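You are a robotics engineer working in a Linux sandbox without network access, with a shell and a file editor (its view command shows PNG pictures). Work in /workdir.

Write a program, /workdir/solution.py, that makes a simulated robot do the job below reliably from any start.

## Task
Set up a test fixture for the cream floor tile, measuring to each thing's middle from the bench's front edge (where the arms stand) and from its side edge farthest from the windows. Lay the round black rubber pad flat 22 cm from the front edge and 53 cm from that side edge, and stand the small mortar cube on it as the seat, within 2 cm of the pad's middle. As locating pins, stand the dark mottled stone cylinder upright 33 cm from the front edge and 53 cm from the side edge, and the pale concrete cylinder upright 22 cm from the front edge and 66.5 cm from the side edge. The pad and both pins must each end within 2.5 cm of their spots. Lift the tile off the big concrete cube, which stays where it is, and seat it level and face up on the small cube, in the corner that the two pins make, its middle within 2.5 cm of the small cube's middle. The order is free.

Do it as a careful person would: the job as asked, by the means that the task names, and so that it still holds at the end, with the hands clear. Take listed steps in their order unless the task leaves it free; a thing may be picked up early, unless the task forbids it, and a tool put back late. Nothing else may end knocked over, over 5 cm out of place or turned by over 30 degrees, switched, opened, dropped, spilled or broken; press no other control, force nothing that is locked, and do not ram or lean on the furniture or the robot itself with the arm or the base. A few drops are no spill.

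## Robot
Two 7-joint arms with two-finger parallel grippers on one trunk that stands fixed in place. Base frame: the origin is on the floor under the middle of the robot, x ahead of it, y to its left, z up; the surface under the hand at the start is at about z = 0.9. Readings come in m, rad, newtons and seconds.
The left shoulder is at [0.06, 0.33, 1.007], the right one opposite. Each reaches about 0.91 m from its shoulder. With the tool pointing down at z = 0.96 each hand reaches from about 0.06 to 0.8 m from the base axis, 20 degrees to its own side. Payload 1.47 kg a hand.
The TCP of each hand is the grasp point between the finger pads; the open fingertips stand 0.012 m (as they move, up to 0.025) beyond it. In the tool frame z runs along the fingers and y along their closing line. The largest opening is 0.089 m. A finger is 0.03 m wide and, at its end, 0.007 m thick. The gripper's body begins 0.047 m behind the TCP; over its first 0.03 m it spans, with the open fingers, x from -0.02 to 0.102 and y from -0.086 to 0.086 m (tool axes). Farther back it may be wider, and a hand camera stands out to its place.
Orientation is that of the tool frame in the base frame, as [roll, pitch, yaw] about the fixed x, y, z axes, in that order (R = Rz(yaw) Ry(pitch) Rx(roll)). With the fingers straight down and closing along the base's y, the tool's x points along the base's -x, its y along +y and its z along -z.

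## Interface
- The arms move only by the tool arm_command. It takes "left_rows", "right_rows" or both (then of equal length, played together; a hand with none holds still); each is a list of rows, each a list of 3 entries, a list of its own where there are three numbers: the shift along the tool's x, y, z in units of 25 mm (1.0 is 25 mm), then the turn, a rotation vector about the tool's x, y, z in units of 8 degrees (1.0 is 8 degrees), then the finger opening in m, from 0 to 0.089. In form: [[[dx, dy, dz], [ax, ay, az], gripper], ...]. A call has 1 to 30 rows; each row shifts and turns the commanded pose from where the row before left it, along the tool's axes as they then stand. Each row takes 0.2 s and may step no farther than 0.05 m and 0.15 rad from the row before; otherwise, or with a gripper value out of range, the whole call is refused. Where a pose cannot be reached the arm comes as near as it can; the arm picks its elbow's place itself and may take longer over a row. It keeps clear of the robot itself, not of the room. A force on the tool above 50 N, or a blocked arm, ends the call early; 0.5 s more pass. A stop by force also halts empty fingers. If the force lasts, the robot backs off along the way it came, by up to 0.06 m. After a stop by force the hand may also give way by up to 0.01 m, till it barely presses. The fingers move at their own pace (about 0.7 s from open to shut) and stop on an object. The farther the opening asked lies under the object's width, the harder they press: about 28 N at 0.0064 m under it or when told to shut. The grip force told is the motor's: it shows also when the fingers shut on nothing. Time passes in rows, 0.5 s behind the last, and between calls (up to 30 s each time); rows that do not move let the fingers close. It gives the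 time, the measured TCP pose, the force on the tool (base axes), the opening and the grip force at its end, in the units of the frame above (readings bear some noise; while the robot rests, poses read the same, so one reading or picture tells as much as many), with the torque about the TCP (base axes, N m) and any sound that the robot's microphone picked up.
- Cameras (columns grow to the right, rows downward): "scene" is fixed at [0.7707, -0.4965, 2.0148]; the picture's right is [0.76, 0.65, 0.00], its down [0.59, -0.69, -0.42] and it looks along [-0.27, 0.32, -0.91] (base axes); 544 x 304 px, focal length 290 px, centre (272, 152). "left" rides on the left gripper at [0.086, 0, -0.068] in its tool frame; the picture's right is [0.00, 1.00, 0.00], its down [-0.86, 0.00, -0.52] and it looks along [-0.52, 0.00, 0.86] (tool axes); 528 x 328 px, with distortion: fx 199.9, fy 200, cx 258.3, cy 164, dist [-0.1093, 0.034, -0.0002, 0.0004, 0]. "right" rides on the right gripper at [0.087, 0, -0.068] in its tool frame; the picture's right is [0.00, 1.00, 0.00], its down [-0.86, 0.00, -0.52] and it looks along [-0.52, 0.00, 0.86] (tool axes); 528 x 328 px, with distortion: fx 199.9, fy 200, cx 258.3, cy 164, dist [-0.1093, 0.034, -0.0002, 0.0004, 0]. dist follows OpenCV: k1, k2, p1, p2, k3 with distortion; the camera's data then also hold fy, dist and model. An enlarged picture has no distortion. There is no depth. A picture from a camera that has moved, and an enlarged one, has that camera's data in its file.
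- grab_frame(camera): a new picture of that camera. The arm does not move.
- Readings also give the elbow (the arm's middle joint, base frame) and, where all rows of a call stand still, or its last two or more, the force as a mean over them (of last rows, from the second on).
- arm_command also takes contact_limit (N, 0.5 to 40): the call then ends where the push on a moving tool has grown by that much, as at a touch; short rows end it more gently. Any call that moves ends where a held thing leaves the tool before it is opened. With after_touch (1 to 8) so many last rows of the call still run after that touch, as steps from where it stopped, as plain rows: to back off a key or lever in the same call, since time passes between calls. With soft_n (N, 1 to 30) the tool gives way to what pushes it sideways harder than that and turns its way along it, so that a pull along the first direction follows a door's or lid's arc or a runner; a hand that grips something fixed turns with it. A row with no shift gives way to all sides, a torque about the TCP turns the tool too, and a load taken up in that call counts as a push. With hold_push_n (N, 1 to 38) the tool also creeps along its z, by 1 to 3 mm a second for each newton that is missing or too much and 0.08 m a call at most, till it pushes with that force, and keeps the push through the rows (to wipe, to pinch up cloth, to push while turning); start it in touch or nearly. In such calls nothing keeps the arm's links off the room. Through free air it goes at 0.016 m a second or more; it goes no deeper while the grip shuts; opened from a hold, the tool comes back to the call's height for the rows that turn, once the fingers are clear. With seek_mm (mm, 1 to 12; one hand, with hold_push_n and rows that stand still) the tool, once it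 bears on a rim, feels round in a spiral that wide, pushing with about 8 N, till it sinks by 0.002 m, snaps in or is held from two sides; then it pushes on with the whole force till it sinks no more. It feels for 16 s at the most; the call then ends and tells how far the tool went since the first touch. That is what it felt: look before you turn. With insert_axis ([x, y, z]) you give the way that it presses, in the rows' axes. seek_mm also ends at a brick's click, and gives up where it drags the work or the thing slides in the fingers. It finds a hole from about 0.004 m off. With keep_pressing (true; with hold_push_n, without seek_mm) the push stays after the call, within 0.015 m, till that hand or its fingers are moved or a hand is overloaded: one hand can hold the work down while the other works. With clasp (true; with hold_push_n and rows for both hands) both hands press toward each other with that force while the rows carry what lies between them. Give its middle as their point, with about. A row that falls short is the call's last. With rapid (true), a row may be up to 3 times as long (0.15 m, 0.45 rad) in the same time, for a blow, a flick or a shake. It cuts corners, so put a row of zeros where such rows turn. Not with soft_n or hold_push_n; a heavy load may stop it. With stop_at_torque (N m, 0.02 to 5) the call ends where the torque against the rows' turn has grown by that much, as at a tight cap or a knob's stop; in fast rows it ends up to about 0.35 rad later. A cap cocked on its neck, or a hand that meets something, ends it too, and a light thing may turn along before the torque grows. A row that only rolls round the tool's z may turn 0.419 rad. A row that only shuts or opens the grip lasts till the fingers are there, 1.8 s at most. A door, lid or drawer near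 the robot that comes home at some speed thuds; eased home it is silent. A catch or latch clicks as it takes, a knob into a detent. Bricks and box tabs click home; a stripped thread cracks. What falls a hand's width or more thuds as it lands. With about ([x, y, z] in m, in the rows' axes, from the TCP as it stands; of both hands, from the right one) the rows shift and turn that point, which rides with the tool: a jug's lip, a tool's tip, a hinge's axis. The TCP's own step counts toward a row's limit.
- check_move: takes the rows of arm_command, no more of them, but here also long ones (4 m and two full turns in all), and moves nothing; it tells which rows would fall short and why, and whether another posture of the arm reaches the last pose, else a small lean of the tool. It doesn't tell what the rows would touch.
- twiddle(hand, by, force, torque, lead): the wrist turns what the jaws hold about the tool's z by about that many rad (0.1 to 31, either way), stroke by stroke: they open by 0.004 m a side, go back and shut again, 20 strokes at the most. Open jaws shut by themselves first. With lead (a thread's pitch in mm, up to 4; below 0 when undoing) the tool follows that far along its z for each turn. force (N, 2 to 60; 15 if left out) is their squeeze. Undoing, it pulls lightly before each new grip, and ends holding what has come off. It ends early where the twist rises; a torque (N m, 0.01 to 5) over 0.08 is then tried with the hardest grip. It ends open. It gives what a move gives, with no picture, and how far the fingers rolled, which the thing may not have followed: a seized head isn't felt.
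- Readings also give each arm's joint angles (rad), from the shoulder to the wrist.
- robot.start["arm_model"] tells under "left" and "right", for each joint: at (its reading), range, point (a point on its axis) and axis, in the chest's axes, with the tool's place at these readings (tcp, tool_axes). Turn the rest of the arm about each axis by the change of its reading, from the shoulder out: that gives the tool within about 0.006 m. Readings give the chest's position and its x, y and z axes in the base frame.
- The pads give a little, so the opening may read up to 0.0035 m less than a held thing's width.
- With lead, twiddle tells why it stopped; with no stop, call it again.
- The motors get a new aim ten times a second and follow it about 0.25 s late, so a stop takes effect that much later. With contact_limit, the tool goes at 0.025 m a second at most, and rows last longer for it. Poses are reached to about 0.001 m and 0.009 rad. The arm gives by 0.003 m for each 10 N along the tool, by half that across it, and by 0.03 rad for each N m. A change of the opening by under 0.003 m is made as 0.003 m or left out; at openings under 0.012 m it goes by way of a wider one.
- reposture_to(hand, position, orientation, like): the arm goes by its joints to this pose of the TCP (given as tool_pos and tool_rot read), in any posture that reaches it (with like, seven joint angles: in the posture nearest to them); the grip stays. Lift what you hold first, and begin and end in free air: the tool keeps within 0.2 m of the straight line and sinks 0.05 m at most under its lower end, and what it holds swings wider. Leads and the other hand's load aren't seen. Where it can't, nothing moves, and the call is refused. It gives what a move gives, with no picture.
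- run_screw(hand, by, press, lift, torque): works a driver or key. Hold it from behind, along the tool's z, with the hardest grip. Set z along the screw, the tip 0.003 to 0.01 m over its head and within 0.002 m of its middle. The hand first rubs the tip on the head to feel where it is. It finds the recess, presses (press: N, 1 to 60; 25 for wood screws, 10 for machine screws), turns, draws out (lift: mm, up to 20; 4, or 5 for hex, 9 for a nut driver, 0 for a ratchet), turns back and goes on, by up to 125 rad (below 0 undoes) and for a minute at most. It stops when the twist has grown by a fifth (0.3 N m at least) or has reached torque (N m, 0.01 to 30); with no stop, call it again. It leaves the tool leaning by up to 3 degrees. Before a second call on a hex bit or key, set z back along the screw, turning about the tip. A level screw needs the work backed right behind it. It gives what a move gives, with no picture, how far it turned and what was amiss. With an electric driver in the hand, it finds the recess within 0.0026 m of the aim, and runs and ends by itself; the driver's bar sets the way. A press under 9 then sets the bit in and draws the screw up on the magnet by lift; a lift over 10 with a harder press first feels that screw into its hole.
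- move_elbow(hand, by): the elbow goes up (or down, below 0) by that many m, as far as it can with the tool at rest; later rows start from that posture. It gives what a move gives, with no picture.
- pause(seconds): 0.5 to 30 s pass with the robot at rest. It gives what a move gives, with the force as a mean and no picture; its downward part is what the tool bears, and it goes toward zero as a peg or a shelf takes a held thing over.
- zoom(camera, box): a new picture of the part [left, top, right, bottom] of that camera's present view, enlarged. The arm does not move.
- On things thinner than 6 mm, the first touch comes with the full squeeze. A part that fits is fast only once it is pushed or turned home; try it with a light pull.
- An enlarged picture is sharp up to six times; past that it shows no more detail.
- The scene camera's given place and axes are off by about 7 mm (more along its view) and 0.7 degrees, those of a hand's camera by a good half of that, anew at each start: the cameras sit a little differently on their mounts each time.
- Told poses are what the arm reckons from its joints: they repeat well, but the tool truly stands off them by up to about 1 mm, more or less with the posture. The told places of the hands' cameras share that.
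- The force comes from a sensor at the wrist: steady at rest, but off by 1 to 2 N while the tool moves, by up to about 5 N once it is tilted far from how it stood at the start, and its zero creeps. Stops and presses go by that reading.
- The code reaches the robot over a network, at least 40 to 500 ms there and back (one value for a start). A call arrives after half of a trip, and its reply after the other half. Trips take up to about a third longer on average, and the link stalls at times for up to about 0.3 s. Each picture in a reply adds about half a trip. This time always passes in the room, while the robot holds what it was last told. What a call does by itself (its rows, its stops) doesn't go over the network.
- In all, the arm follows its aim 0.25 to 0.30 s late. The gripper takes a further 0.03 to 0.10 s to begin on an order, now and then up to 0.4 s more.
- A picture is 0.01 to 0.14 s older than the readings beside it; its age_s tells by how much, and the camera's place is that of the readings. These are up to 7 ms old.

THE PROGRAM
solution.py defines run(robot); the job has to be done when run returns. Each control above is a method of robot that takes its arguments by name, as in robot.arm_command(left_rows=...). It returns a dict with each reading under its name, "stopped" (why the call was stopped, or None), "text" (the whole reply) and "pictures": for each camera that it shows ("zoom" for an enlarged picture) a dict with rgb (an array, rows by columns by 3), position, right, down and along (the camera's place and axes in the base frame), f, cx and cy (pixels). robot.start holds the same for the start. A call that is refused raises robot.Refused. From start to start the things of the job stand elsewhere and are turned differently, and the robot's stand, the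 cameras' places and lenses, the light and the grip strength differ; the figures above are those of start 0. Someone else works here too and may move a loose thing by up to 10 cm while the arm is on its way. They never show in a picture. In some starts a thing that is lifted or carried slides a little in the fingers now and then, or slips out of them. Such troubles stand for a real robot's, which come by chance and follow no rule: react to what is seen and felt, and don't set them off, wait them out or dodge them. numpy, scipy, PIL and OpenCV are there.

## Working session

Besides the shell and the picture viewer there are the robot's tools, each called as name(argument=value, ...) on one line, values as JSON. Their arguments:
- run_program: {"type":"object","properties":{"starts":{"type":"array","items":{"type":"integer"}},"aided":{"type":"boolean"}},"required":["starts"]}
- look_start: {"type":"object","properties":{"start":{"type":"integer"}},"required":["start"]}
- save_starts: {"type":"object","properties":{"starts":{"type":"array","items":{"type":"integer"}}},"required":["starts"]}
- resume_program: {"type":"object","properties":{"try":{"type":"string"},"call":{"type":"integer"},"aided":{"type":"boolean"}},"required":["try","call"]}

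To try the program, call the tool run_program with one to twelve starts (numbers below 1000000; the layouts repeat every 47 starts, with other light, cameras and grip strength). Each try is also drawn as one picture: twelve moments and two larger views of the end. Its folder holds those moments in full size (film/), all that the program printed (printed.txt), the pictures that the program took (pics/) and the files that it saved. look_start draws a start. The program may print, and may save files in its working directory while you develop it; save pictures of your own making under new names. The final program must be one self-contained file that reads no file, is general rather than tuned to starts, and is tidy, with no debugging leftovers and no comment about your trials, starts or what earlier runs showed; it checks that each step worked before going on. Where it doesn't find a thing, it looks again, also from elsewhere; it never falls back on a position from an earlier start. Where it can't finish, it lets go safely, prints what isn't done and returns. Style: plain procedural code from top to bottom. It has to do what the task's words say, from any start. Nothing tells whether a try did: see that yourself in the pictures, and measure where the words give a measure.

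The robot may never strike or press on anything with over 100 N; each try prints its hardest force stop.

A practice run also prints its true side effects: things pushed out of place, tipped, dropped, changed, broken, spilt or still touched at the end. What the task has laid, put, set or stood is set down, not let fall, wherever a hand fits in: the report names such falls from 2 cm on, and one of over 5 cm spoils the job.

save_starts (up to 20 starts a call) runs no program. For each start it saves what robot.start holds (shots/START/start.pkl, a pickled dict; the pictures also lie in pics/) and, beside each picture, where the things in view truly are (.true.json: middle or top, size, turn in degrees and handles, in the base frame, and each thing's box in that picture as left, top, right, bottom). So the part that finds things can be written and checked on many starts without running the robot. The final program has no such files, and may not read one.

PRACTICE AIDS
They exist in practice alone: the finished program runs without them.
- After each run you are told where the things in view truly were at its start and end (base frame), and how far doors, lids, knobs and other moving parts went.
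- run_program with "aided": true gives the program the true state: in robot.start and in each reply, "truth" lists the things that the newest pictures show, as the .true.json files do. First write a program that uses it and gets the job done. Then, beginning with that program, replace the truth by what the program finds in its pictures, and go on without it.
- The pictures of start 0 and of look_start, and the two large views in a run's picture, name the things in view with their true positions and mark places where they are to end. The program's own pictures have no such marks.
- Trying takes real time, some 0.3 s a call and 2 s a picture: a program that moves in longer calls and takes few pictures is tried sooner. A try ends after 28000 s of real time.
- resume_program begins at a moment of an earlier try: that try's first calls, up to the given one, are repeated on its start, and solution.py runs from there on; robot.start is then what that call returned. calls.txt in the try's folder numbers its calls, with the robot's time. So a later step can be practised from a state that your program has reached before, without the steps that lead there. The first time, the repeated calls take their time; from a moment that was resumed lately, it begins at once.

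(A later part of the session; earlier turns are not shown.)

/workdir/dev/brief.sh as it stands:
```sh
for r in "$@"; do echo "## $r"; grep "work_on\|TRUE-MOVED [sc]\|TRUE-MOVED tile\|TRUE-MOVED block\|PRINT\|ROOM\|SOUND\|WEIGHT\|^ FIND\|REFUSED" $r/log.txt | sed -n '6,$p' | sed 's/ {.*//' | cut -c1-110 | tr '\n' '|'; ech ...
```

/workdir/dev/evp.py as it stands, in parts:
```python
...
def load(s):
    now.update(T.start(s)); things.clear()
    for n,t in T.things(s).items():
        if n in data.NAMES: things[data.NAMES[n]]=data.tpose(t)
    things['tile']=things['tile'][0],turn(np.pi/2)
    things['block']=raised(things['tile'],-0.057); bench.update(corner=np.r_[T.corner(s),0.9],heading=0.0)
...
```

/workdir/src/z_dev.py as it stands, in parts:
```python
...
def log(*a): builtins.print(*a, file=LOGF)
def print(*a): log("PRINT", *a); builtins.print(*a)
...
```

```bash
cd /workdir; ls runs/013_start11; cat dev/truth.py; bash dev/brief.sh runs/013_*; cat runs/013_start11/printed.txt
```

```text
calls.txt
film
film.png
log.pkl
log.txt
pics
printed.txt
solution.py
import json,pickle,numpy as np
def things(s):
    th={}
    for c in ['scene','left','right']:
        for t in json.load(open(f'/workdir/shots/{s}/pics/000_{c}.true.json'))['things']:
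            th.setdefault(t['name'],t)
    return th
KNOWN={6:(0.47,0.53),11:(0.42,0.53),14:(0.42,0.53),16:(0.37,0.38),22:(0.27,0.38),23:(0.37,0.48)}
def corner(s):
    th=things(s)
    if 'far bench top' in th:
        t=th['far bench top']['top']; return np.array([t[0]-0.865,t[1]+0.865])
    return np.array(KNOWN[s])
def start(s): return pickle.load(open(f'/workdir/shots/{s}/start.pkl','rb'))
if __name__=='__main__':
    for s in range(34):
        th=things(s); c=corner(s)
        r=lambda n:'(%.3f %.3f)'%(th[n]['centre'][0]-c[0],c[1]-th[n]['centre'][1])
        p=np.array(th['drilled concrete core']['centre'][:2])
        print(s,np.round(c,2),'pad',r('capping pad'),'cube',r('mortar cube'),'rock',r('rock core'),'conc',r('drilled concrete core'),'tile',r('floor tile'),'reach %.3f %.3f'%(np.hypot(*(p-[.06,.33])),np.hypot(*(p-[.06,-.33]))))
## runs/013_start11
 FIND tile|== work_on stone pin|   TRUE-MOVED stone pin [34, 350] [61, 433] 0.95 -117.0 0| WEIGHT stone pin 6.6|== work_on pad|== work_on pad| FIND tile|== work_on cube| WEIGHT cube 3.2|== work_on cube| WEIGHT cube 2.4| FIND tile|== work_on tile| WEIGHT tile 8.8|== work_on concrete pin| WEIGHT concrete pin 5.4|PRINT The fixture is set up.|
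## runs/013_start12
== work_on stone pin| WEIGHT stone pin 5.8|== work_on pad|== work_on pad|== work_on cube| WEIGHT cube 2.9|== work_on tile| WEIGHT tile 9.0|== work_on concrete pin| WEIGHT concrete pin 5.2|PRINT The fixture is set up.|
## runs/013_start13
 FIND concrete pin|== work_on stone pin| WEIGHT stone pin 6.0|== work_on pad|== work_on cube| WEIGHT cube 3.2|== work_on tile| WEIGHT tile 8.9|== work_on concrete pin| WEIGHT concrete pin 5.4|PRINT The concrete pin has slipped.|== work_on concrete pin| WEIGHT concrete pin 5.3|PRINT The concrete pin has slipped.|== work_on concrete pin|   TRUE-MOVED concrete pin [239, 702] [161, 730] 0.95 -109.0 0| WEIGHT concrete pin 5.3|PRINT The fixture is set up.|
## runs/013_start14
== work_on stone pin| WEIGHT stone pin 6.0|== work_on pad|== work_on cube| WEIGHT cube 2.9|== work_on tile| WEIGHT tile 8.8|== work_on concrete pin| WEIGHT concrete pin 5.6|PRINT The fixture is set up.|
## runs/013_start25
== work_on stone pin| WEIGHT stone pin 6.3|== work_on pad|== work_on pad|== work_on cube| WEIGHT cube 3.1|== work_on tile| WEIGHT tile 9.0|== work_on concrete pin| WEIGHT concrete pin 5.2|PRINT The fixture is set up.|
## runs/013_start4
 FIND concrete pin|== work_on stone pin| WEIGHT stone pin 6.2|== work_on pad|== work_on cube| WEIGHT cube 3.2|== work_on tile| WEIGHT tile 9.0|== work_on concrete pin| WEIGHT concrete pin 5.2|PRINT The fixture is set up.|
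## runs/013_start5
== work_on stone pin| WEIGHT stone pin 6.0|== work_on pad|== work_on cube| WEIGHT cube 3.2|== work_on tile| WEIGHT tile 8.8|== work_on concrete pin| WEIGHT concrete pin 5.3|PRINT The fixture is set up.|
## runs/013_start6
== work_on stone pin| WEIGHT stone pin 6.0|PRINT The stone pin has slipped.|== work_on stone pin| WEIGHT stone pin 5.9|== work_on pad|== work_on cube| WEIGHT cube 2.5|== work_on tile| WEIGHT tile 8.8|== work_on concrete pin| WEIGHT concrete pin 5.5|PRINT The fixture is set up.|
The fixture is set up.
```

View /workdir/runs/013_start13/film.png

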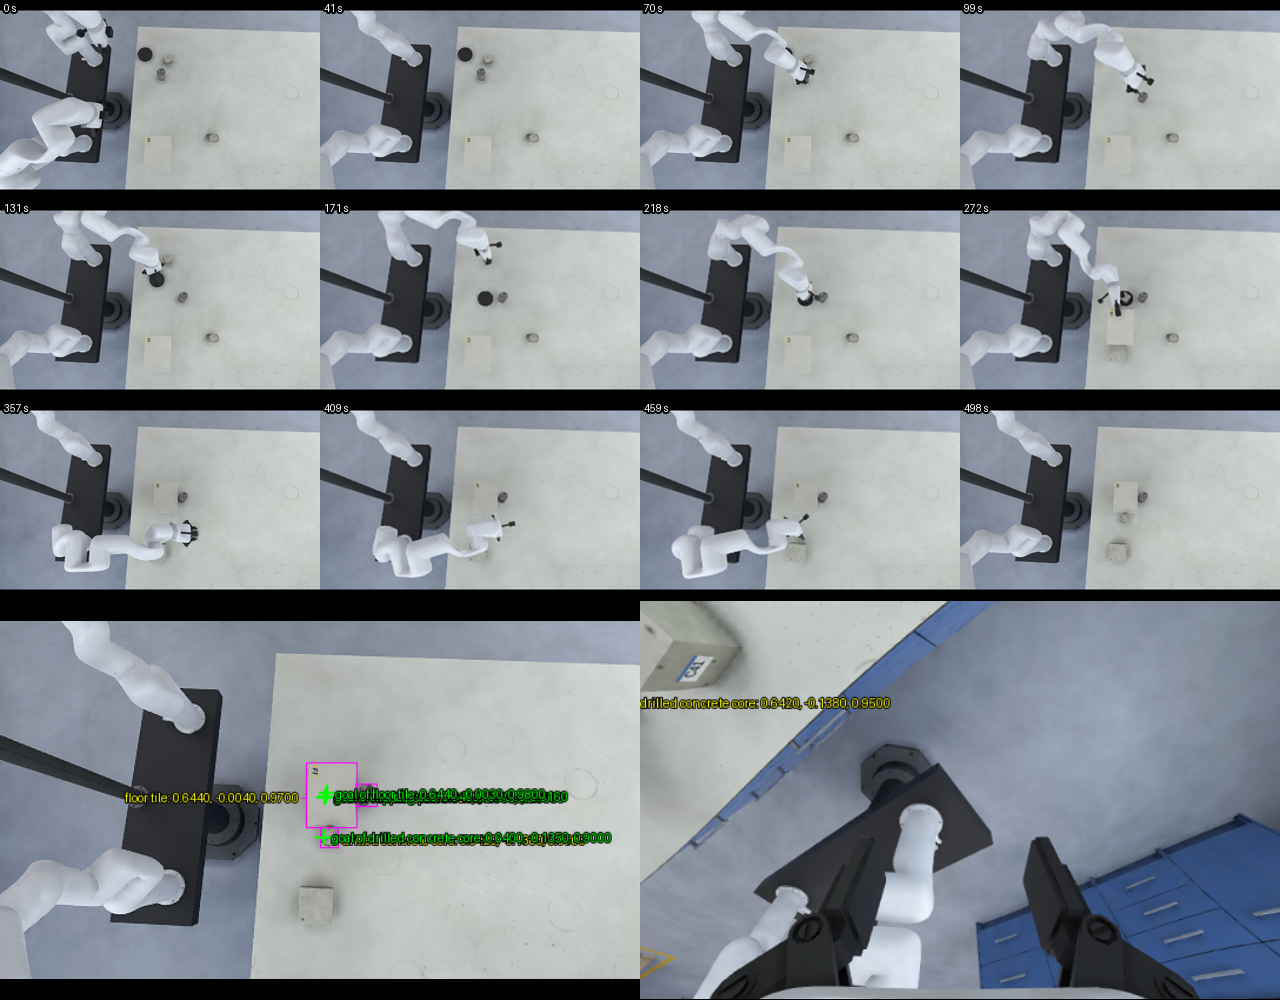

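```bash
cd /workdir; awk '/work_on cube/{f=1} /work_on tile/{f=0} f' runs/013_start11/log.txt | cut -c1-170 | grep -v "force " | head -120
```

```text
== work_on cube {'tile': [146, 871], 'block': [147, 871], 'pad': [221, 528], 'stone pin': [331, 529], 'concrete pin': [375, 627], 'cube': [233, 281]}
 plan cube [233, 281] -> [221, 528] ('left', 'lean 10', 'yaw', array([  1., -30.]), [[233, 281], [227, 345], [227, 405], [226, 465], [221, 528]]) 0.3s
 plan cube [233, 281] -> [221, 528] ('left', 'lean 10', 'yaw', array([  1., -30.]), [[233, 281], [227, 345], [227, 405], [226, 465], [221, 528]]) 0.3s
   c118 t198.0 left [213, 281] z154 err [1. 1. 2.] 0.3 F [-0.5, 0.2, 0.1] o 0.0884 0.1 
  view #53 left c119
     see pad 0.50/1.00 [222, 524] shift 4 ERR [1. 6. 0.] next 0.50
     see stone pin none
     see concrete pin none
     see cube 0.54/1.00 [233, 282] shift 0 ERR [-0.  0.  0.] next 0.54
   c120 t201.7 left [222, 281] z94 err [-0.  0.  0.] 0.4 F [-0.1, 0.3, -0.1] o 0.0884 0.1 
  view #54 left c121
     see pad 0.54/0.65 [222, 526] shift 3 ERR [2. 4. 0.] next 0.54
     see stone pin none
     see concrete pin none
     see cube 0.50/1.00 [234, 281] shift 0 ERR [0. 1. 0.] next 0.50
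   c122 t205.5 left [232, 281] z33 err [-1.  0. -1.] 0.4 F [-0.4, 0.1, 0.2] o 0.0884 0.1 
  view #55 left c123
     see pad none
     see stone pin none
     see concrete pin none
     see cube 0.35/1.00 [235, 284] shift 3 ERR [ 1. -2.  0.] next 0.35
   c125 t208.8 left [232, 281] z33  F [-0.2, -0.2, -0.1] o 0.05 25.8 
   c126 t210.7 left [233, 281] z65 err [-0.  1.  0.] 0.3 F [-0.3, -0.1, -2.9] o 0.05 25.7 
 WEIGHT cube 3.2
  view #56 scene c131
     see tile 0.34/1.00 [122, 847] shift 34 ERR [-26.  23.   0.] next 0.29
     see pad 0.80/1.00 [220, 530] shift 2 ERR [-0. -0.  0.] next 0.80
     see stone pin 0.64/1.00 [329, 531] shift 3 ERR [-1. -1.  0.] next 0.64
     see concrete pin 0.52/1.00 [374, 630] shift 3 ERR [-1.  0.  0.] next 0.52
   c134 t220.8 left [232, 285] z67  F [-0.4, 0.3, -0.5] o 0.0716 0.0 
   c135 t223.1 left [217, 284] z185 err [ 0. -0. -1.] 0.0 F [-0.1, 0.1, -0.5] o 0.0716 0.1 
  view #57 left c136
     see pad 0.56/1.00 [221, 525] shift 4 ERR [1. 5. 0.] next 0.56
     see stone pin none
     see cube 0.52/1.00 [233, 283] shift 4 ERR [-0.  0.  0.] next 0.52
   c137 t224.8 left [217, 284] z269 err [ 0. -0. -1.] 0.0 F [0.2, 0.4, -0.6] o 0.0716 0.1 
   c138 t226.5 left [-140, -72] z350 err [-2. -0.  0.] 0.3 F [-0.1, 0.1, -0.1] o 0.0716 0.0 
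  view #58 scene c139
     see tile 0.31/1.00 [146, 873] shift 2 ERR [-1. -2.  0.] next 0.30
     see pad 0.80/1.00 [220, 530] shift 2 ERR [-0. -0.  0.] next 0.80
     see stone pin 0.64/1.00 [329, 531] shift 3 ERR [-1. -1.  0.] next 0.64
     see concrete pin 0.53/1.00 [374, 630] shift 3 ERR [-1.  0.  0.] next 0.53
     see cube 0.47/1.00 [232, 285] shift 2 ERR [-1. -1.  0.] next 0.47
== work_on cube {'tile': [146, 871], 'block': [147, 871], 'pad': [221, 528], 'stone pin': [331, 529], 'concrete pin': [375, 627], 'cube': [233, 283]}
 plan cube [233, 283] -> [221, 528] ('left', 'lean 10', 'yaw', array([ -2., -30.]), [[233, 283], [228, 346], [227, 406], [226, 466], [221, 528]]) 0.3s
 plan cube [233, 283] -> [221, 528] ('left', 'lean 10', 'yaw', array([ -2., -30.]), [[233, 283], [228, 346], [227, 406], [226, 466], [221, 528]]) 0.3s
   c140 t231.7 left [214, 282] z151 err [ 1.  0. -1.] 0.3 F [-0.1, 0.3, 0.0] o 0.0888 0.0 
  view #59 left c141
     see pad 0.50/1.00 [221, 524] shift 5 ERR [1. 6. 0.] next 0.50
     see stone pin 0.14/0.80 [303, 434] shift 100 ERR [-28.  96.   0.] next 0.13
     see concrete pin none
     see cube 0.52/1.00 [234, 283] shift 0 ERR [0. 0. 0.] next 0.52
   c142 t235.2 left [223, 282] z92 err [-0.  0. -1.] 0.4 F [0.0, 0.2, 0.3] o 0.0888 0.2 
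  view #60 left c143
     see pad 0.53/0.61 [222, 526] shift 3 ERR [2. 4. 0.] next 0.53
     see stone pin none
     see concrete pin none
     see cube 0.49/1.00 [234, 284] shift 0 ERR [0. 0. 0.] next 0.49
   c144 t238.8 left [234, 282] z34 err [1. 1. 0.] 0.5 F [-0.5, 0.1, -0.5] o 0.0888 0.0 
  view #61 left c145
     see pad none
     see stone pin none
     see concrete pin none
     see cube 0.37/1.00 [234, 286] shift 2 ERR [ 1. -2.  0.] next 0.37
   c147 t242.2 left [234, 283] z34  F [-0.3, -0.1, -0.3] o 0.05 26.2 
   c148 t244.0 left [233, 283] z64 err [ 0. -0. -1.] 0.3 F [-0.1, 0.2, -2.9] o 0.05 25.9 
 WEIGHT cube 2.4
   c151 t248.7 left [228, 316] z65 err [-0.  0. -0.] 0.3 F [-0.1, 0.3, -3.1] o 0.05 25.9 
  view #62 scene c153
     see tile 0.30/1.00 [146, 873] shift 2 ERR [-2. -2.  0.] next 0.30
     see pad 0.81/1.00 [220, 530] shift 2 ERR [-0. -0.  0.] next 0.81
     see stone pin 0.64/1.00 [329, 531] shift 3 ERR [-1. -1.  0.] next 0.64
     see concrete pin 0.52/1.00 [374, 630] shift 3 ERR [-1.  0.  0.] next 0.52
   c154 t253.1 left [228, 361] z65 err [ 1. -1.  0.] 0.5 F [-0.2, 0.0, -2.8] o 0.05 26.2 
  view #63 left c156
     see pad 0.50/0.80 [221, 528] shift 1 ERR [1. 2. 0.] next 0.50
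     see stone pin 0.16/0.79 [262, 438] shift 114 ERR [-69.  91.   0.] next 0.15
     see concrete pin none
   c157 t257.2 left [227, 406] z65 err [0. 0. 0.] 0.3 F [0.1, 0.4, -3.1] o 0.05 26.1 
  view #64 scene c159
     see tile 0.34/1.00 [122, 847] shift 34 ERR [-26.  23.   0.] next 0.29
     see pad 0.80/1.00 [220, 530] shift 2 ERR [-0. -0.  0.] next 0.80
     see stone pin 0.63/1.00 [329, 531] shift 3 ERR [-1. -1.  0.] next 0.63
     see concrete pin 0.52/1.00 [374, 630] shift 3 ERR [-1.  0.  0.] next 0.52
   c160 t262.0 left [227, 451] z64 err [ 0.  0. -1.] 0.2 F [-0.1, 0.4, -3.0] o 0.05 25.6 
  view #65 left c162
     see pad 0.55/0.83 [223, 526] shift 3 ERR [3. 4. 0.] next 0.55
     see stone pin none
     see concrete pin none
   c163 t267.0 left [226, 496] z65 err [0. 0. 1.] 0.7 F [-0.3, 0.4, -2.8] o 0.05 26.0 
  view #66 scene c165
     see tile 0.35/1.00 [122, 848] shift 34 ERR [-26.  23.   0.] next 0.30
     see pad 0.63/0.47 [220, 530] shift 5 ERR [-0.  0.  0.] next 0.63
     see stone pin 0.56/0.81 [329, 531] shift 3 ERR [-1. -1.  0.] next 0.56
     see concrete pin 0.54/1.00 [374, 630] shift 3 ERR [-1.  0.  0.] next 0.54
   c166 t271.0 left [221, 528] z64 err [ 0. -0. -0.] 0.2 F [-0.3, 0.7, -3.1] o 0.05 26.3 
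  view #67 left c168
     see tile none
     see pad 0.55/0.67 [221, 530] shift 4 ERR [1. 0. 0.] next 0.55
     see stone pin 0.19/0.56 [303, 541] shift 31 ERR [-27. -11.   0.] next 0.16
     see concrete pin none
   c170 t276.9 left [221, 529] z48  F [-0.5, 0.2, 0.0] o 0.0716 0.1 
   c171 t279.1 left [207, 520] z165 err [-0.  1. -1.] 0.1 F [-0.1, 0.7, -0.5] o 0.0716 0.0 
  view #68 left c172
     see tile none
     see pad 0.71/0.87 [221, 529] shift 3 ERR [1. 1. 0.] next 0.71
     see stone pin 0.48/0.75 [329, 530] shift 2 ERR [-1. -0.  0.] next 0.48
     see concrete pin none
     see cube 0.53/1.00 [221, 527] shift 5 ERR [-1.  2. -0.] next 0.53
   c173 t281.2 left [174, 502] z269 err [-0. -1. -1.] 0.2 F [-0.2, 0.6, -0.7] o 0.0716 0.0 
   c174 t283.9 left [-137, -72] z349 err [ 2. -0. -1.] 0.2 F [-0.1, -0.1, -0.4] o 0.0716 0.0 
  view #69 scene c175
     see tile 0.35/1.00 [122, 848] shift 34 ERR [-26.  23.   0.] next 0.29
 FIND tile
     see tile 0.35/1.00 [122, 848] shift 34 ERR [-26.  23.   0.] next 0.29
  view #70 scene c176
     see tile 0.35/1.00 [147, 873] shift 2 ERR [-0. -2.  0.] next 0.35
  view #71 scene c177
     see tile 0.35/1.00 [148, 873] shift 3 ERR [ 0. -2.  0.] next 0.35
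  view #72 scene c178
```

```bash
cd /workdir; grep -n "c12[5-9] \|c13[0-4] " -A1 runs/013_start11/log.txt | cut -c1-250 | grep -v see; sed -n 128,136p runs/013_start11/calls.txt | cut -c1-300; grep -h " c[0-9]* t" runs/013_*/log.txt | grep -v " $" | awk '{$1="";$2=""; print}' | cut -c1-200 | head -70
```

```text
333:   c125 t208.8 left [232, 281] z33  F [-0.2, -0.2, -0.1] o 0.05 25.8 
334:   c126 t210.7 left [233, 281] z65 err [-0.  1.  0.] 0.3 F [-0.3, -0.1, -2.9] o 0.05 25.7 
335-      force 3.1
--
338:   c129 t214.7 left [230, 295] z67 err [ 2. 20.  2.] 4.1 F [-0.7, -0.1, -2.2] o 0.05 25.5 stopped in row 6 (left hand): the force on the tool changed by as much as was asked; the commanded p
339-      force 3.2
--
345:   c132 t217.9 left [233, 285] z67 err [-0. -3.  2.] 2.6 F [-1.0, -0.1, -0.9] o 0.05 25.8 stopped in row 3 (left hand): the force on the tool changed by as much as was asked; the commanded p
346:   c133 t219.1 left [232, 285] z67 err [-0.  0. 41.] 0.0 F [-0.6, 0.3, -1.8] o 0.05 26.0 stopped in row 3 (left hand): the force on the tool changed by as much as was asked; the commanded p
347:   c134 t220.8 left [232, 285] z67  F [-0.4, 0.3, -0.5] o 0.0716 0.0 
348-   c135 t223.1 left [217, 284] z185 err [ 0. -0. -1.] 0.0 F [-0.1, 0.1, -0.5] o 0.0716 0.1 
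128 212.9 s pause
129 214.7 s arm_command
130 215.8 s pause
131 215.9 s grab_frame
132 217.9 s arm_command
133 219.1 s arm_command
134 220.8 s arm_command
135 223.1 s arm_command
136 223.2 s grab_frame
  left [230, 295] z67 err [ 2. 20. 2.] 4.1 F [-0.7, -0.1, -2.2] o 0.05 25.5 stopped in row 6 (left hand): the force on the tool changed by as much as was asked; the commanded p
  left [233, 285] z67 err [-0. -3. 2.] 2.6 F [-1.0, -0.1, -0.9] o 0.05 25.8 stopped in row 3 (left hand): the force on the tool changed by as much as was asked; the commanded p
  left [232, 285] z67 err [-0. 0. 41.] 0.0 F [-0.6, 0.3, -1.8] o 0.05 26.0 stopped in row 3 (left hand): the force on the tool changed by as much as was asked; the commanded p
  left [202, 449] z69 err [0. 1. 7.] 0.8 F [-0.8, 0.5, -8.3] o 0.014 26.1 stopped in row 9 (left hand): the force on the tool changed by as much as was asked; the commanded p
  right [221, 666] z77 err [1. 0. 7.] 0.1 F [-0.1, -0.6, -2.3] o 0.0536 25.8 stopped in row 12 (right hand): the force on the tool changed by as much as was asked; the commanded
  left [204, 450] z70 err [ 1. -0. 7.] 1.0 F [2.0, -2.9, -9.4] o 0.014 20.7 stopped in row 9 (left hand): the force on the tool changed by as much as was asked; the commanded p
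  right [219, 671] z89 err [ 1. -0. 8.] 0.2 F [-2.7, -2.1, -3.3] o 0.0536 21.0 stopped in row 12 (right hand): the force on the tool changed by as much as was asked; the commanded
  left [203, 451] z69 err [-0. -1. 7.] 0.7 F [1.1, -0.8, -4.4] o 0.0139 21.3 stopped in row 9 (left hand): the force on the tool changed by as much as was asked; the commanded p
  right [239, 703] z99 err [ 13. -11. 4.] 12.3 F [-0.1, 0.4, 1.0] o 0.0547 0.1 stopped in row 12 (right hand): the force on the tool changed by as much as was asked; the commanded
  right [220, 666] z78 err [-0. -0. 7.] 0.4 F [0.3, 0.2, -3.8] o 0.0541 20.5 stopped in row 12 (right hand): the force on the tool changed by as much as was asked; the commanded
  left [221, 530] z53 err [ 1. -1. 13.] 0.0 F [-0.3, -0.2, -1.7] o 0.0499 27.7 stopped in row 9 (left hand): the force on the tool changed by as much as was asked; the commanded p
  left [204, 452] z69 err [0. 0. 7.] 0.8 F [-0.5, 0.1, -3.4] o 0.014 28.1 stopped in row 9 (left hand): the force on the tool changed by as much as was asked; the commanded p
  right [220, 665] z78 err [0. 0. 7.] 0.2 F [0.4, 0.3, -4.9] o 0.0541 27.4 stopped in row 12 (right hand): the force on the tool changed by as much as was asked; the commanded
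  right [329, 531] z77 err [-0. -0. 7.] 0.0 F [1.3, -1.0, -3.5] o 0.0541 25.7 stopped in row 12 (right hand): the force on the tool changed by as much as was asked; the commanded
  right [221, 666] z77 err [-0. -0. 7.] 0.1 F [0.2, -0.2, -1.7] o 0.0536 26.0 stopped in row 13 (right hand): the force on the tool changed by as much as was asked; the commanded
  left [202, 452] z70 err [ 1. -1. 7.] 0.8 F [0.7, -0.2, -4.4] o 0.0139 28.0 stopped in row 9 (left hand): the force on the tool changed by as much as was asked; the commanded p
  right [221, 670] z82 err [ 1. -0. 6.] 0.2 F [0.6, -0.9, -3.0] o 0.0536 27.7 stopped in row 13 (right hand): the force on the tool changed by as much as was asked; the commanded
  right [221, 666] z78 err [1. 1. 7.] 0.2 F [0.4, 0.2, -2.3] o 0.054 28.1 stopped in row 12 (right hand): the force on the tool changed by as much as was asked; the commanded
  left [92, 402] z96 err [-18. 2. 1.] 0.3 F [1.1, 1.4, 0.3] o 0.0551 0.8 stopped in row 8 (left hand): the force on the tool changed by as much as was asked; the commanded p
  left [91, 403] z97 err [-0. -1. 27.] 0.0 F [0.3, 1.9, 0.6] o 0.0537 24.0 stopped in row 4 (left hand): the force on the tool changed by as much as was asked; the commanded p
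  left [203, 446] z70 err [ 0. -1. 7.] 0.7 F [-0.2, 0.8, -4.2] o 0.0139 24.3 stopped in row 9 (left hand): the force on the tool changed by as much as was asked; the commanded p
  right [220, 666] z82 err [ 0. -1. 11.] 0.3 F [0.9, -0.3, -2.0] o 0.0537 23.7 stopped in row 10 (right hand): the force on the tool changed by as much as was asked; the commanded
```

```bash
cd /workdir; python3 - <<'EOF'
import pickle
L=pickle.load(open('runs/013_start11/log.pkl','rb'))
for i in (55,56,57):
    print(i,L[i]['t'],L[i]['left_tool_pos'],[ (t['centre'],t['tilt']) for t in L[i]['truth'] if t['name']=='mortar cube'])
EOF
grep -c . runs/013_*/calls.txt
```

```text
55 205.5 [0.6549, 0.251, 0.9333] [([0.656, 0.25, 0.925], 0)]
56 215.8 [0.6522, 0.237, 0.968] [([0.654, 0.237, 0.926], 0)]
57 223.1 [0.639, 0.2474, 1.085] [([0.656, 0.248, 0.925], 0)]
runs/013_start11/calls.txt:248
runs/013_start12/calls.txt:199
runs/013_start13/calls.txt:234
runs/013_start14/calls.txt:185
runs/013_start25/calls.txt:202
runs/013_start4/calls.txt:194
runs/013_start5/calls.txt:177
runs/013_start6/calls.txt:203
```

run_program(starts=[15,17,18,19,20,21,22,23], aided=true)

```text
start 15: the program ran to its end; ended at 337 s after 186 calls; force stops 0; side effects: none; picture: runs/014_start15/film.png
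truly, at the start (base frame, m): capping pad middle [0.437, 0.35, 0.906], turned -90.0 degrees; far bench top top [1.235, -0.285, 0.9], turned -90.0 degrees; mortar cube middle [0.609, 0.309, 0.925], turned 47.0 degrees; rock core middle [0.563, 0.19, 0.95], turned 42.0 degrees; drilled concrete core middle [0.778, -0.039, 0.95], turned 179.0 degrees; floor tile middle [0.517, -0.29, 1.007], turned -90.0 degrees; concrete cube middle [0.517, -0.29, 0.95], turned -90.0 degrees
truly, at the end (base frame, m): capping pad middle [0.593, 0.047, 0.906], turned -85.0 degrees; far bench top top [1.235, -0.285, 0.9], turned -90.0 degrees; mortar cube middle [0.592, 0.05, 0.938], turned 45.0 degrees; rock core middle [0.702, 0.048, 0.95], turned 41.0 degrees; drilled concrete core middle [0.592, -0.089, 0.95], turned -150.0 degrees; floor tile middle [0.593, 0.047, 0.97], turned -90.0 degrees
truly, parts that move: far bench front first drawer slides from 0 (shut) to 380 (open) mm: 0 at the start, 0 to 0 on the way, 0 at the end; far bench front second drawer slides from 0 (shut) to 380 (open) mm: 0 at the start, 0 to 0 on the way, 0 at the end
The fixture is set up.

start 17: the program ran to its end; ended at 335 s after 182 calls; force stops 0; side effects: none; picture: runs/014_start17/film.png
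truly, at the start (base frame, m): capping pad middle [0.52, 0.268, 0.906], turned -90.0 degrees; far bench top top [1.285, -0.385, 0.9], turned -90.0 degrees; mortar cube middle [0.63, 0.219, 0.925], turned -68.0 degrees; rock core middle [0.527, -0.089, 0.95], turned 103.0 degrees; drilled concrete core middle [0.819, -0.35, 0.95], turned 78.0 degrees; floor tile middle [0.6, -0.372, 1.007], turned -90.0 degrees; concrete cube middle [0.6, -0.372, 0.95], turned -90.0 degrees
truly, at the end (base frame, m): capping pad middle [0.645, -0.046, 0.906], turned -84.0 degrees; mortar cube middle [0.646, -0.045, 0.938], turned -120.0 degrees; rock core middle [0.757, -0.045, 0.95], turned 101.0 degrees; drilled concrete core middle [0.646, -0.18, 0.95], turned 168.0 degrees; floor tile middle [0.649, -0.05, 0.97], turned -89.0 degrees
truly, parts that move: far bench front first drawer slides from 0 (shut) to 380 (open) mm: 0 at the start, 0 to 0 on the way, 0 at the end; far bench front second drawer slides from 0 (shut) to 380 (open) mm: 0 at the start, 0 to 0 on the way, 0 at the end
solution.py:1229: RuntimeWarning: invalid value encountered in arccos
  log(" plan", name, uv(things[name][0]), "->", uv(goal), r and (r[0], "lean %.0f" % np.degrees(np.arccos(-r[1][0][1][2, 2])), "yaw", np.degrees([yaw_of(p[1][:, 1]) + np.pi / 2 for p in (r[1][0], r[1][-1])]).round(), [uv(p[0]) for p in r[1][1::4]]), "%.1fs" % dt)
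The fixture is set up.

start 18: the program ran to its end; ended at 371 s after 201 calls; force stops 0; side effects: none; picture: runs/014_start18/film.png
truly, at the start (base frame, m): capping pad middle [0.523, 0.255, 0.906], turned -126.0 degrees; far bench top top [1.285, -0.385, 0.9], turned -90.0 degrees; mortar cube middle [0.656, 0.194, 0.925], turned 46.0 degrees; rock core middle [0.469, -0.061, 0.95], turned -97.0 degrees; drilled concrete core middle [0.84, 0.004, 0.95], turned 78.0 degrees; floor tile middle [0.623, -0.39, 1.007], turned -90.0 degrees; concrete cube middle [0.623, -0.39, 0.95], turned -90.0 degrees
truly, at the end (base frame, m): capping pad middle [0.644, -0.049, 0.906], turned -128.0 degrees; mortar cube middle [0.644, -0.047, 0.938], turned 59.0 degrees; rock core middle [0.753, -0.045, 0.95], turned -97.0 degrees; drilled concrete core middle [0.645, -0.18, 0.95], turned 94.0 degrees; floor tile middle [0.644, -0.052, 0.97], turned -90.0 degrees
truly, parts that move: far bench front first drawer slides from 0 (shut) to 380 (open) mm: 0 at the start, 0 to 0 on the way, 0 at the end; far bench front second drawer slides from 0 (shut) to 380 (open) mm: 0 at the start, 0 to 0 on the way, 0 at the end
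The fixture is set up.

start 19: the program ran to its end; ended at 324 s after 183 calls; force stops 0; side effects: none; picture: runs/014_start19/film.png
truly, at the start (base frame, m): capping pad middle [0.515, 0.301, 0.906], turned -57.0 degrees; far bench top top [1.285, -0.335, 0.9], turned -90.0 degrees; mortar cube middle [0.715, 0.267, 0.925], turned -102.0 degrees; rock core middle [0.482, -0.057, 0.95], turned -41.0 degrees; drilled concrete core middle [0.791, -0.175, 0.95], turned -168.0 degrees; floor tile middle [0.622, -0.34, 1.007], turned -90.0 degrees; concrete cube middle [0.622, -0.34, 0.95], turned -90.0 degrees
truly, at the end (base frame, m): capping pad middle [0.647, -0.002, 0.906], turned -53.0 degrees; mortar cube middle [0.648, -0.001, 0.938], turned -120.0 degrees; rock core middle [0.757, 0.0, 0.95], turned -42.0 degrees; drilled concrete core middle [0.647, -0.137, 0.95], turned -93.0 degrees; floor tile middle [0.649, -0.003, 0.97], turned -90.0 degrees
truly, parts that move: far bench front first drawer slides from 0 (shut) to 380 (open) mm: 0 at the start, 0 to 0 on the way, 0 at the end; far bench front second drawer slides from 0 (shut) to 380 (open) mm: 0 at the start, 0 to 0 on the way, 0 at the end
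The fixture is set up.

start 20: the program ran to its end; ended at 297 s after 171 calls; force stops 0; side effects: none; picture: runs/014_start20/film.png
truly, at the start (base frame, m): capping pad middle [0.505, 0.25, 0.906], turned -90.0 degrees; far bench top top [1.285, -0.385, 0.9], turned -90.0 degrees; mortar cube middle [0.665, 0.187, 0.925], turned -135.0 degrees; rock core middle [0.452, 0.025, 0.95], turned -116.0 degrees; drilled concrete core middle [0.747, -0.267, 0.95], turned 69.0 degrees; floor tile middle [0.585, -0.39, 1.007], turned -90.0 degrees; concrete cube middle [0.585, -0.39, 0.95], turned -90.0 degrees
truly, at the end (base frame, m): capping pad middle [0.645, -0.05, 0.906], turned -87.0 degrees; mortar cube middle [0.646, -0.05, 0.938], turned -120.0 degrees; rock core middle [0.756, -0.046, 0.95], turned -131.0 degrees; drilled concrete core middle [0.648, -0.18, 0.95], turned 158.0 degrees; floor tile middle [0.648, -0.049, 0.97], turned -89.0 degrees
truly, parts that move: far bench front first drawer slides from 0 (shut) to 380 (open) mm: 0 at the start, 0 to 0 on the way, 0 at the end; far bench front second drawer slides from 0 (shut) to 380 (open) mm: 0 at the start, 0 to 0 on the way, 0 at the end
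The fixture is set up.

start 21: the program ran to its end; ended at 567 s after 289 calls; force stops 0; side effects: none; picture: runs/014_start21/film.png
truly, at the start (base frame, m): capping pad middle [0.511, 0.297, 0.906], turned 49.0 degrees; far bench top top [1.285, -0.335, 0.9], turned -90.0 degrees; mortar cube middle [0.656, 0.238, 0.925], turned -2.0 degrees; rock core middle [0.493, -0.04, 0.95], turned -113.0 degrees; drilled concrete core middle [0.855, -0.022, 0.95], turned 168.0 degrees; floor tile middle [0.564, -0.34, 1.007], turned -90.0 degrees; concrete cube middle [0.564, -0.34, 0.95], turned -90.0 degrees
truly, at the end (base frame, m): far bench top top [1.285, -0.335, 0.9], turned -90.0 degrees; rock core middle [0.753, 0.001, 0.95], turned -113.0 degrees; drilled concrete core middle [0.644, -0.136, 0.95], turned 157.0 degrees; floor tile middle [0.644, -0.003, 0.97], turned -90.0 degrees
truly, parts that move: far bench front first drawer slides from 0 (shut) to 380 (open) mm: 0 at the start, 0 to 0 on the way, 0 at the end; far bench front second drawer slides from 0 (shut) to 380 (open) mm: 0 at the start, 0 to 0 on the way, 0 at the end
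The concrete pin has slipped.
The fixture is set up.

start 22: the program ran to its end; ended at 357 s after 210 calls; force stops 0; side effects: none; picture: runs/014_start22/film.png
truly, at the start (base frame, m): capping pad middle [0.392, 0.149, 0.906], turned -6.0 degrees; mortar cube middle [0.494, 0.115, 0.925], turned -9.0 degrees; rock core middle [0.341, -0.142, 0.95], turned 36.0 degrees; drilled concrete core middle [0.901, -0.201, 0.95], turned 136.0 degrees; floor tile middle [0.44, -0.49, 1.007], turned -90.0 degrees; concrete cube middle [0.44, -0.49, 0.95], turned -90.0 degrees; far bench front second drawer middle [0.46, -0.485, 0.769], slid to 0.0 (shut 0.0, open 0.38)
truly, at the end (base frame, m): capping pad middle [0.494, -0.15, 0.906], turned -5.0 degrees; mortar cube middle [0.494, -0.149, 0.938], turned -45.0 degrees; rock core middle [0.604, -0.151, 0.95], turned 25.0 degrees; drilled concrete core middle [0.494, -0.287, 0.95], turned -179.0 degrees; floor tile middle [0.495, -0.153, 0.97], turned -90.0 degrees; concrete cube middle [0.44, -0.49, 0.95], turned -90.0 degrees
truly, parts that move: far bench front second drawer slides from 0 (shut) to 380 (open) mm: 0 at the start, 0 to 0 on the way, 0 at the end; far bench front first drawer slides from 0 (shut) to 380 (open) mm: 0 at the start, 0 to 0 on the way, 0 at the end
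The fixture is set up.

start 23: the program ran to its end; ended at 402 s after 228 calls; force stops 0; side effects: none; picture: runs/014_start23/film.png
truly, at the start (base frame, m): capping pad middle [0.489, 0.266, 0.906], turned 2.0 degrees; mortar cube middle [0.599, 0.2, 0.925], turned -90.0 degrees; rock core middle [0.564, 0.063, 0.95], turned -56.0 degrees; drilled concrete core middle [0.88, -0.274, 0.95], turned 45.0 degrees; floor tile middle [0.519, -0.39, 1.007], turned -90.0 degrees; concrete cube middle [0.519, -0.39, 0.95], turned -90.0 degrees
truly, at the end (base frame, m): capping pad middle [0.593, -0.051, 0.906], turned 13.0 degrees; mortar cube middle [0.595, -0.052, 0.938], turned -120.0 degrees; rock core middle [0.7, -0.05, 0.95], turned -52.0 degrees; drilled concrete core middle [0.594, -0.196, 0.95], turned 89.0 degrees; floor tile middle [0.593, -0.05, 0.97], turned -90.0 degrees; concrete cube middle [0.519, -0.39, 0.95], turned -90.0 degrees
truly, parts that move: far bench front first drawer slides from 0 (shut) to 380 (open) mm: 0 at the start, 0 to 0 on the way, 0 at the end; far bench front second drawer slides from 0 (shut) to 380 (open) mm: 0 at the start, 0 to 0 on the way, 0 at the end
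The concrete pin has slipped.
The concrete pin has slipped.
The fixture is set up.
```

```bash
cd /workdir; bash dev/brief.sh runs/014_*; awk '/work_on concrete/{f=1} f' runs/014_start23/log.txt | cut -c1-150 | grep -v "      force \|see pad\|see cube\|see stone\|see tile" | tail -60
```

```text
## runs/014_start15
== work_on stone pin| WEIGHT stone pin 0.0|== work_on stone pin| WEIGHT stone pin 6.1|== work_on pad|== work_on cube| WEIGHT cube 3.0|== work_on tile| WEIGHT tile 8.8|== work_on concrete pin| WEIGHT concrete pin 5.9|PRINT The fixture is set up.|
## runs/014_start17
== work_on stone pin|   TRUE-MOVED stone pin [101, 572] [103, 576] 0.95 101.0 0| WEIGHT stone pin 6.2|== work_on pad|== work_on pad|== work_on cube| WEIGHT cube 3.0|== work_on tile| WEIGHT tile 8.7|== work_on concrete pin| WEIGHT concrete pin 5.5|PRINT The fixture is set up.|
## runs/014_start18
== work_on stone pin| WEIGHT stone pin 6.0|== work_on pad|== work_on pad|== work_on cube| WEIGHT cube 3.0|== work_on tile| WEIGHT tile 8.6|== work_on concrete pin| WEIGHT concrete pin 5.5|PRINT The fixture is set up.|
## runs/014_start19
== work_on stone pin| WEIGHT stone pin 5.8|== work_on pad|== work_on cube| WEIGHT cube 3.1|== work_on tile| WEIGHT tile 9.0|== work_on concrete pin| WEIGHT concrete pin 5.5|PRINT The fixture is set up.|
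## runs/014_start20
== work_on stone pin| WEIGHT stone pin 6.0|== work_on pad|== work_on cube| WEIGHT cube 2.9|== work_on tile| WEIGHT tile 8.8|== work_on concrete pin| WEIGHT concrete pin 5.0|PRINT The fixture is set up.|
## runs/014_start21
== work_on stone pin| WEIGHT stone pin 6.3|== work_on pad|== work_on pad|== work_on cube| WEIGHT cube 2.9|== work_on tile| WEIGHT tile 8.9|== work_on concrete pin| WEIGHT concrete pin 5.2|== work_on concrete pin| WEIGHT concrete pin 0.0|== work_on concrete pin| WEIGHT concrete pin 5.3|PRINT The concrete pin has slipped.|== work_on concrete pin| WEIGHT concrete pin 5.8|PRINT The fixture is set up.|
## runs/014_start22
== work_on stone pin|   TRUE-MOVED stone pin [67, 522] [140, 512] 0.95 40.0 0| WEIGHT stone pin 6.0|== work_on pad|== work_on pad|== work_on cube| WEIGHT cube 3.4|== work_on tile| WEIGHT tile 8.9|== work_on concrete pin| WEIGHT concrete pin 5.3|PRINT The fixture is set up.|
## runs/014_start23
 FIND concrete pin|== work_on stone pin| WEIGHT stone pin 0.0|== work_on stone pin| WEIGHT stone pin 6.0|== work_on pad|== work_on pad|== work_on cube| WEIGHT cube 2.8|== work_on tile| WEIGHT tile 8.6|== work_on concrete pin| WEIGHT concrete pin 5.2|PRINT The concrete pin has slipped.|== work_on concrete pin|   TRUE-MOVED concrete pin [481, 754] [522, 666] 0.95 40.0 0| WEIGHT concrete pin 5.1|PRINT The concrete pin has slipped.|PRINT The fixture is set up.|
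   c177 t323.3 right [423, 755] z196 err [-0.  0. -0.] 0.3 F [0.1, 0.3, -0.4] o 0.072 0.0 
  view #61 right c178
     see concrete pin 0.58/1.00 [481, 753] shift 4 ERR [0. 1. 0.] next 0.58
   c179 t325.1 right [423, 754] z270 err [ 0.  1. -0.] 0.1 F [-0.4, 0.2, 0.1] o 0.072 0.1 
   c180 t327.1 right [-91, 1080] z350 err [-0. -0.  0.] 0.4 F [-0.2, 0.4, -0.3] o 0.072 0.0 
  view #62 scene c181
     see concrete pin 0.58/1.00 [480, 759] shift 5 ERR [-0. -5.  0.] next 0.58
== work_on concrete pin {'tile': [222, 531], 'block': [147, 870], 'pad': [220, 531], 'stone pin': [329, 530], 'concrete pin': [481, 753], 'cube': [222
 plan concrete pin [481, 753] -> [220, 665] ('right', 'lean 30', 'yaw', array([-0., 90.]), [[481, 753], [411, 754], [351, 754], [291, 709], [230, 695]
 plan concrete pin [481, 753] -> [220, 665] ('right', 'lean 30', 'yaw', array([-0., 90.]), [[481, 753], [411, 754], [351, 754], [291, 709], [230, 695]
   c182 t332.5 right [420, 751] z180 err [-1.  2. -0.] 0.3 F [-0.9, 0.1, 0.2] o 0.0888 0.0 
  view #63 right c183
     see concrete pin 0.65/1.00 [481, 753] shift 0 ERR [0. 1. 0.] next 0.65
   TRUE-MOVED concrete pin [481, 754] [522, 666] 0.95 40.0 0
   c184 t336.1 right [451, 754] z129 err [ 0. -0.  0.] 0.3 F [-0.3, 0.4, 0.1] o 0.0888 0.0 
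  view #64 right c185
     see concrete pin 0.47/1.00 [521, 669] shift 93 ERR [-1. -3.  0.] next 0.26
   c186 t338.1 right [421, 754] z181 err [-0. -1.  0.] 0.2 F [-0.4, 0.3, 0.7] o 0.0888 0.1 
  view #65 right c187
     see concrete pin 0.46/1.00 [521, 667] shift 2 ERR [-1. -1.  0.] next 0.46
 plan concrete pin [521, 667] -> [220, 665] ('right', 'lean 55', 'yaw', array([15., 75.]), [[514, 669], [454, 682], [394, 683], [335, 714], [275, 715]
   c188 t340.8 right [419, 694] z157 err [0. 1. 0.] 0.3 F [-0.4, 0.0, 0.0] o 0.0888 0.1 
  view #66 right c189
     see concrete pin 0.51/1.00 [521, 665] shift 2 ERR [-0.  1.  0.] next 0.51
   c190 t344.2 right [467, 681] z122 err [ 1.  1. -0.] 0.2 F [-0.5, 0.5, -0.1] o 0.0888 0.0 
  view #67 right c191
     see concrete pin 0.51/1.00 [520, 666] shift 1 ERR [-1.  0.  0.] next 0.51
   c192 t347.6 right [513, 668] z88 err [-1.  0. -0.] 0.4 F [-0.2, 0.4, 0.0] o 0.0888 0.0 
  view #68 right c193
     see concrete pin 0.52/1.00 [523, 665] shift 3 ERR [1. 1. 0.] next 0.52
   c195 t351.6 right [513, 669] z88  F [-0.6, 1.4, -1.1] o 0.0536 27.8 
   c196 t353.2 right [514, 669] z106 err [ 0. -0.  0.] 0.4 F [-0.9, 0.7, -5.0] o 0.0536 27.9 
 WEIGHT concrete pin 5.1
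   c199 t358.3 right [484, 682] z107 err [ 0. -0.  1.] 0.4 F [-0.9, 0.4, -5.0] o 0.0536 28.0 
  view #69 scene c201
   c202 t362.8 right [439, 682] z106 err [-0.  0.  0.] 0.3 F [-0.5, 0.7, -5.0] o 0.0536 27.7 
  view #70 right c204
   c205 t367.3 right [394, 682] z106 err [-0.  0. -0.] 0.4 F [-0.3, 0.5, -5.2] o 0.0536 28.3 
  view #71 scene c207
   c208 t372.4 right [348, 698] z106 err [-1. -0.  0.] 0.4 F [-0.6, 0.5, -5.0] o 0.0536 27.8 
  view #72 right c210
   c211 t378.1 right [305, 714] z105 err [-0.  1. -1.] 0.2 F [-0.6, 0.1, -5.3] o 0.0536 27.6 
  view #73 scene c213
   c214 t382.6 right [259, 714] z106 err [-1.  0.  0.] 0.3 F [-0.2, 0.2, -5.0] o 0.0536 27.4 
  view #74 right c216
   c217 t387.4 right [217, 688] z106 err [-0. -1. -0.] 0.5 F [-0.3, 0.1, -5.5] o 0.0536 28.0 
  view #75 scene c219
   c220 t390.2 right [217, 684] z107 err [ -1. -12.   1.] 11.0 F [-0.6, 0.1, 0.0] o 0.0548 0.0 stopped in row 3 (right hand): the force on the tool ch
PRINT The concrete pin has slipped.
   c222 t392.7 right [217, 684] z108 err [ 0.  0. 27.] 0.0 F [-0.2, 0.2, 0.4] o 0.0536 28.0 stopped in row 3 (right hand): the force on the tool chang
   c223 t394.1 right [217, 684] z108  F [-0.4, 0.3, 0.2] o 0.0724 0.0 
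   c224 t396.4 right [186, 750] z189 err [0. 0. 0.] 0.2 F [-0.5, 0.3, 0.1] o 0.0724 0.1 
  view #76 right c225
     see concrete pin 0.44/1.00 [221, 673] shift 2 ERR [-1.  2.  0.] next 0.43
   c226 t398.5 right [186, 750] z270 err [ 0.  0. -0.] 0.1 F [-0.1, 0.1, -0.4] o 0.0724 0.2 
   c227 t401.9 right [-91, 1080] z350 err [-0.  0.  0.] 0.1 F [-0.3, 0.1, 0.1] o 0.0724 0.1 
  view #77 scene c228
     see concrete pin 0.48/1.00 [221, 678] shift 5 ERR [-1. -3.  0.] next 0.48
PRINT The fixture is set up.
END {'tile': [222, 531], 'block': [147, 870], 'pad': [220, 531], 'stone pin': [327, 531], 'concrete pin': [221, 673], 'cube': [222, 533]} {'corner': a
```

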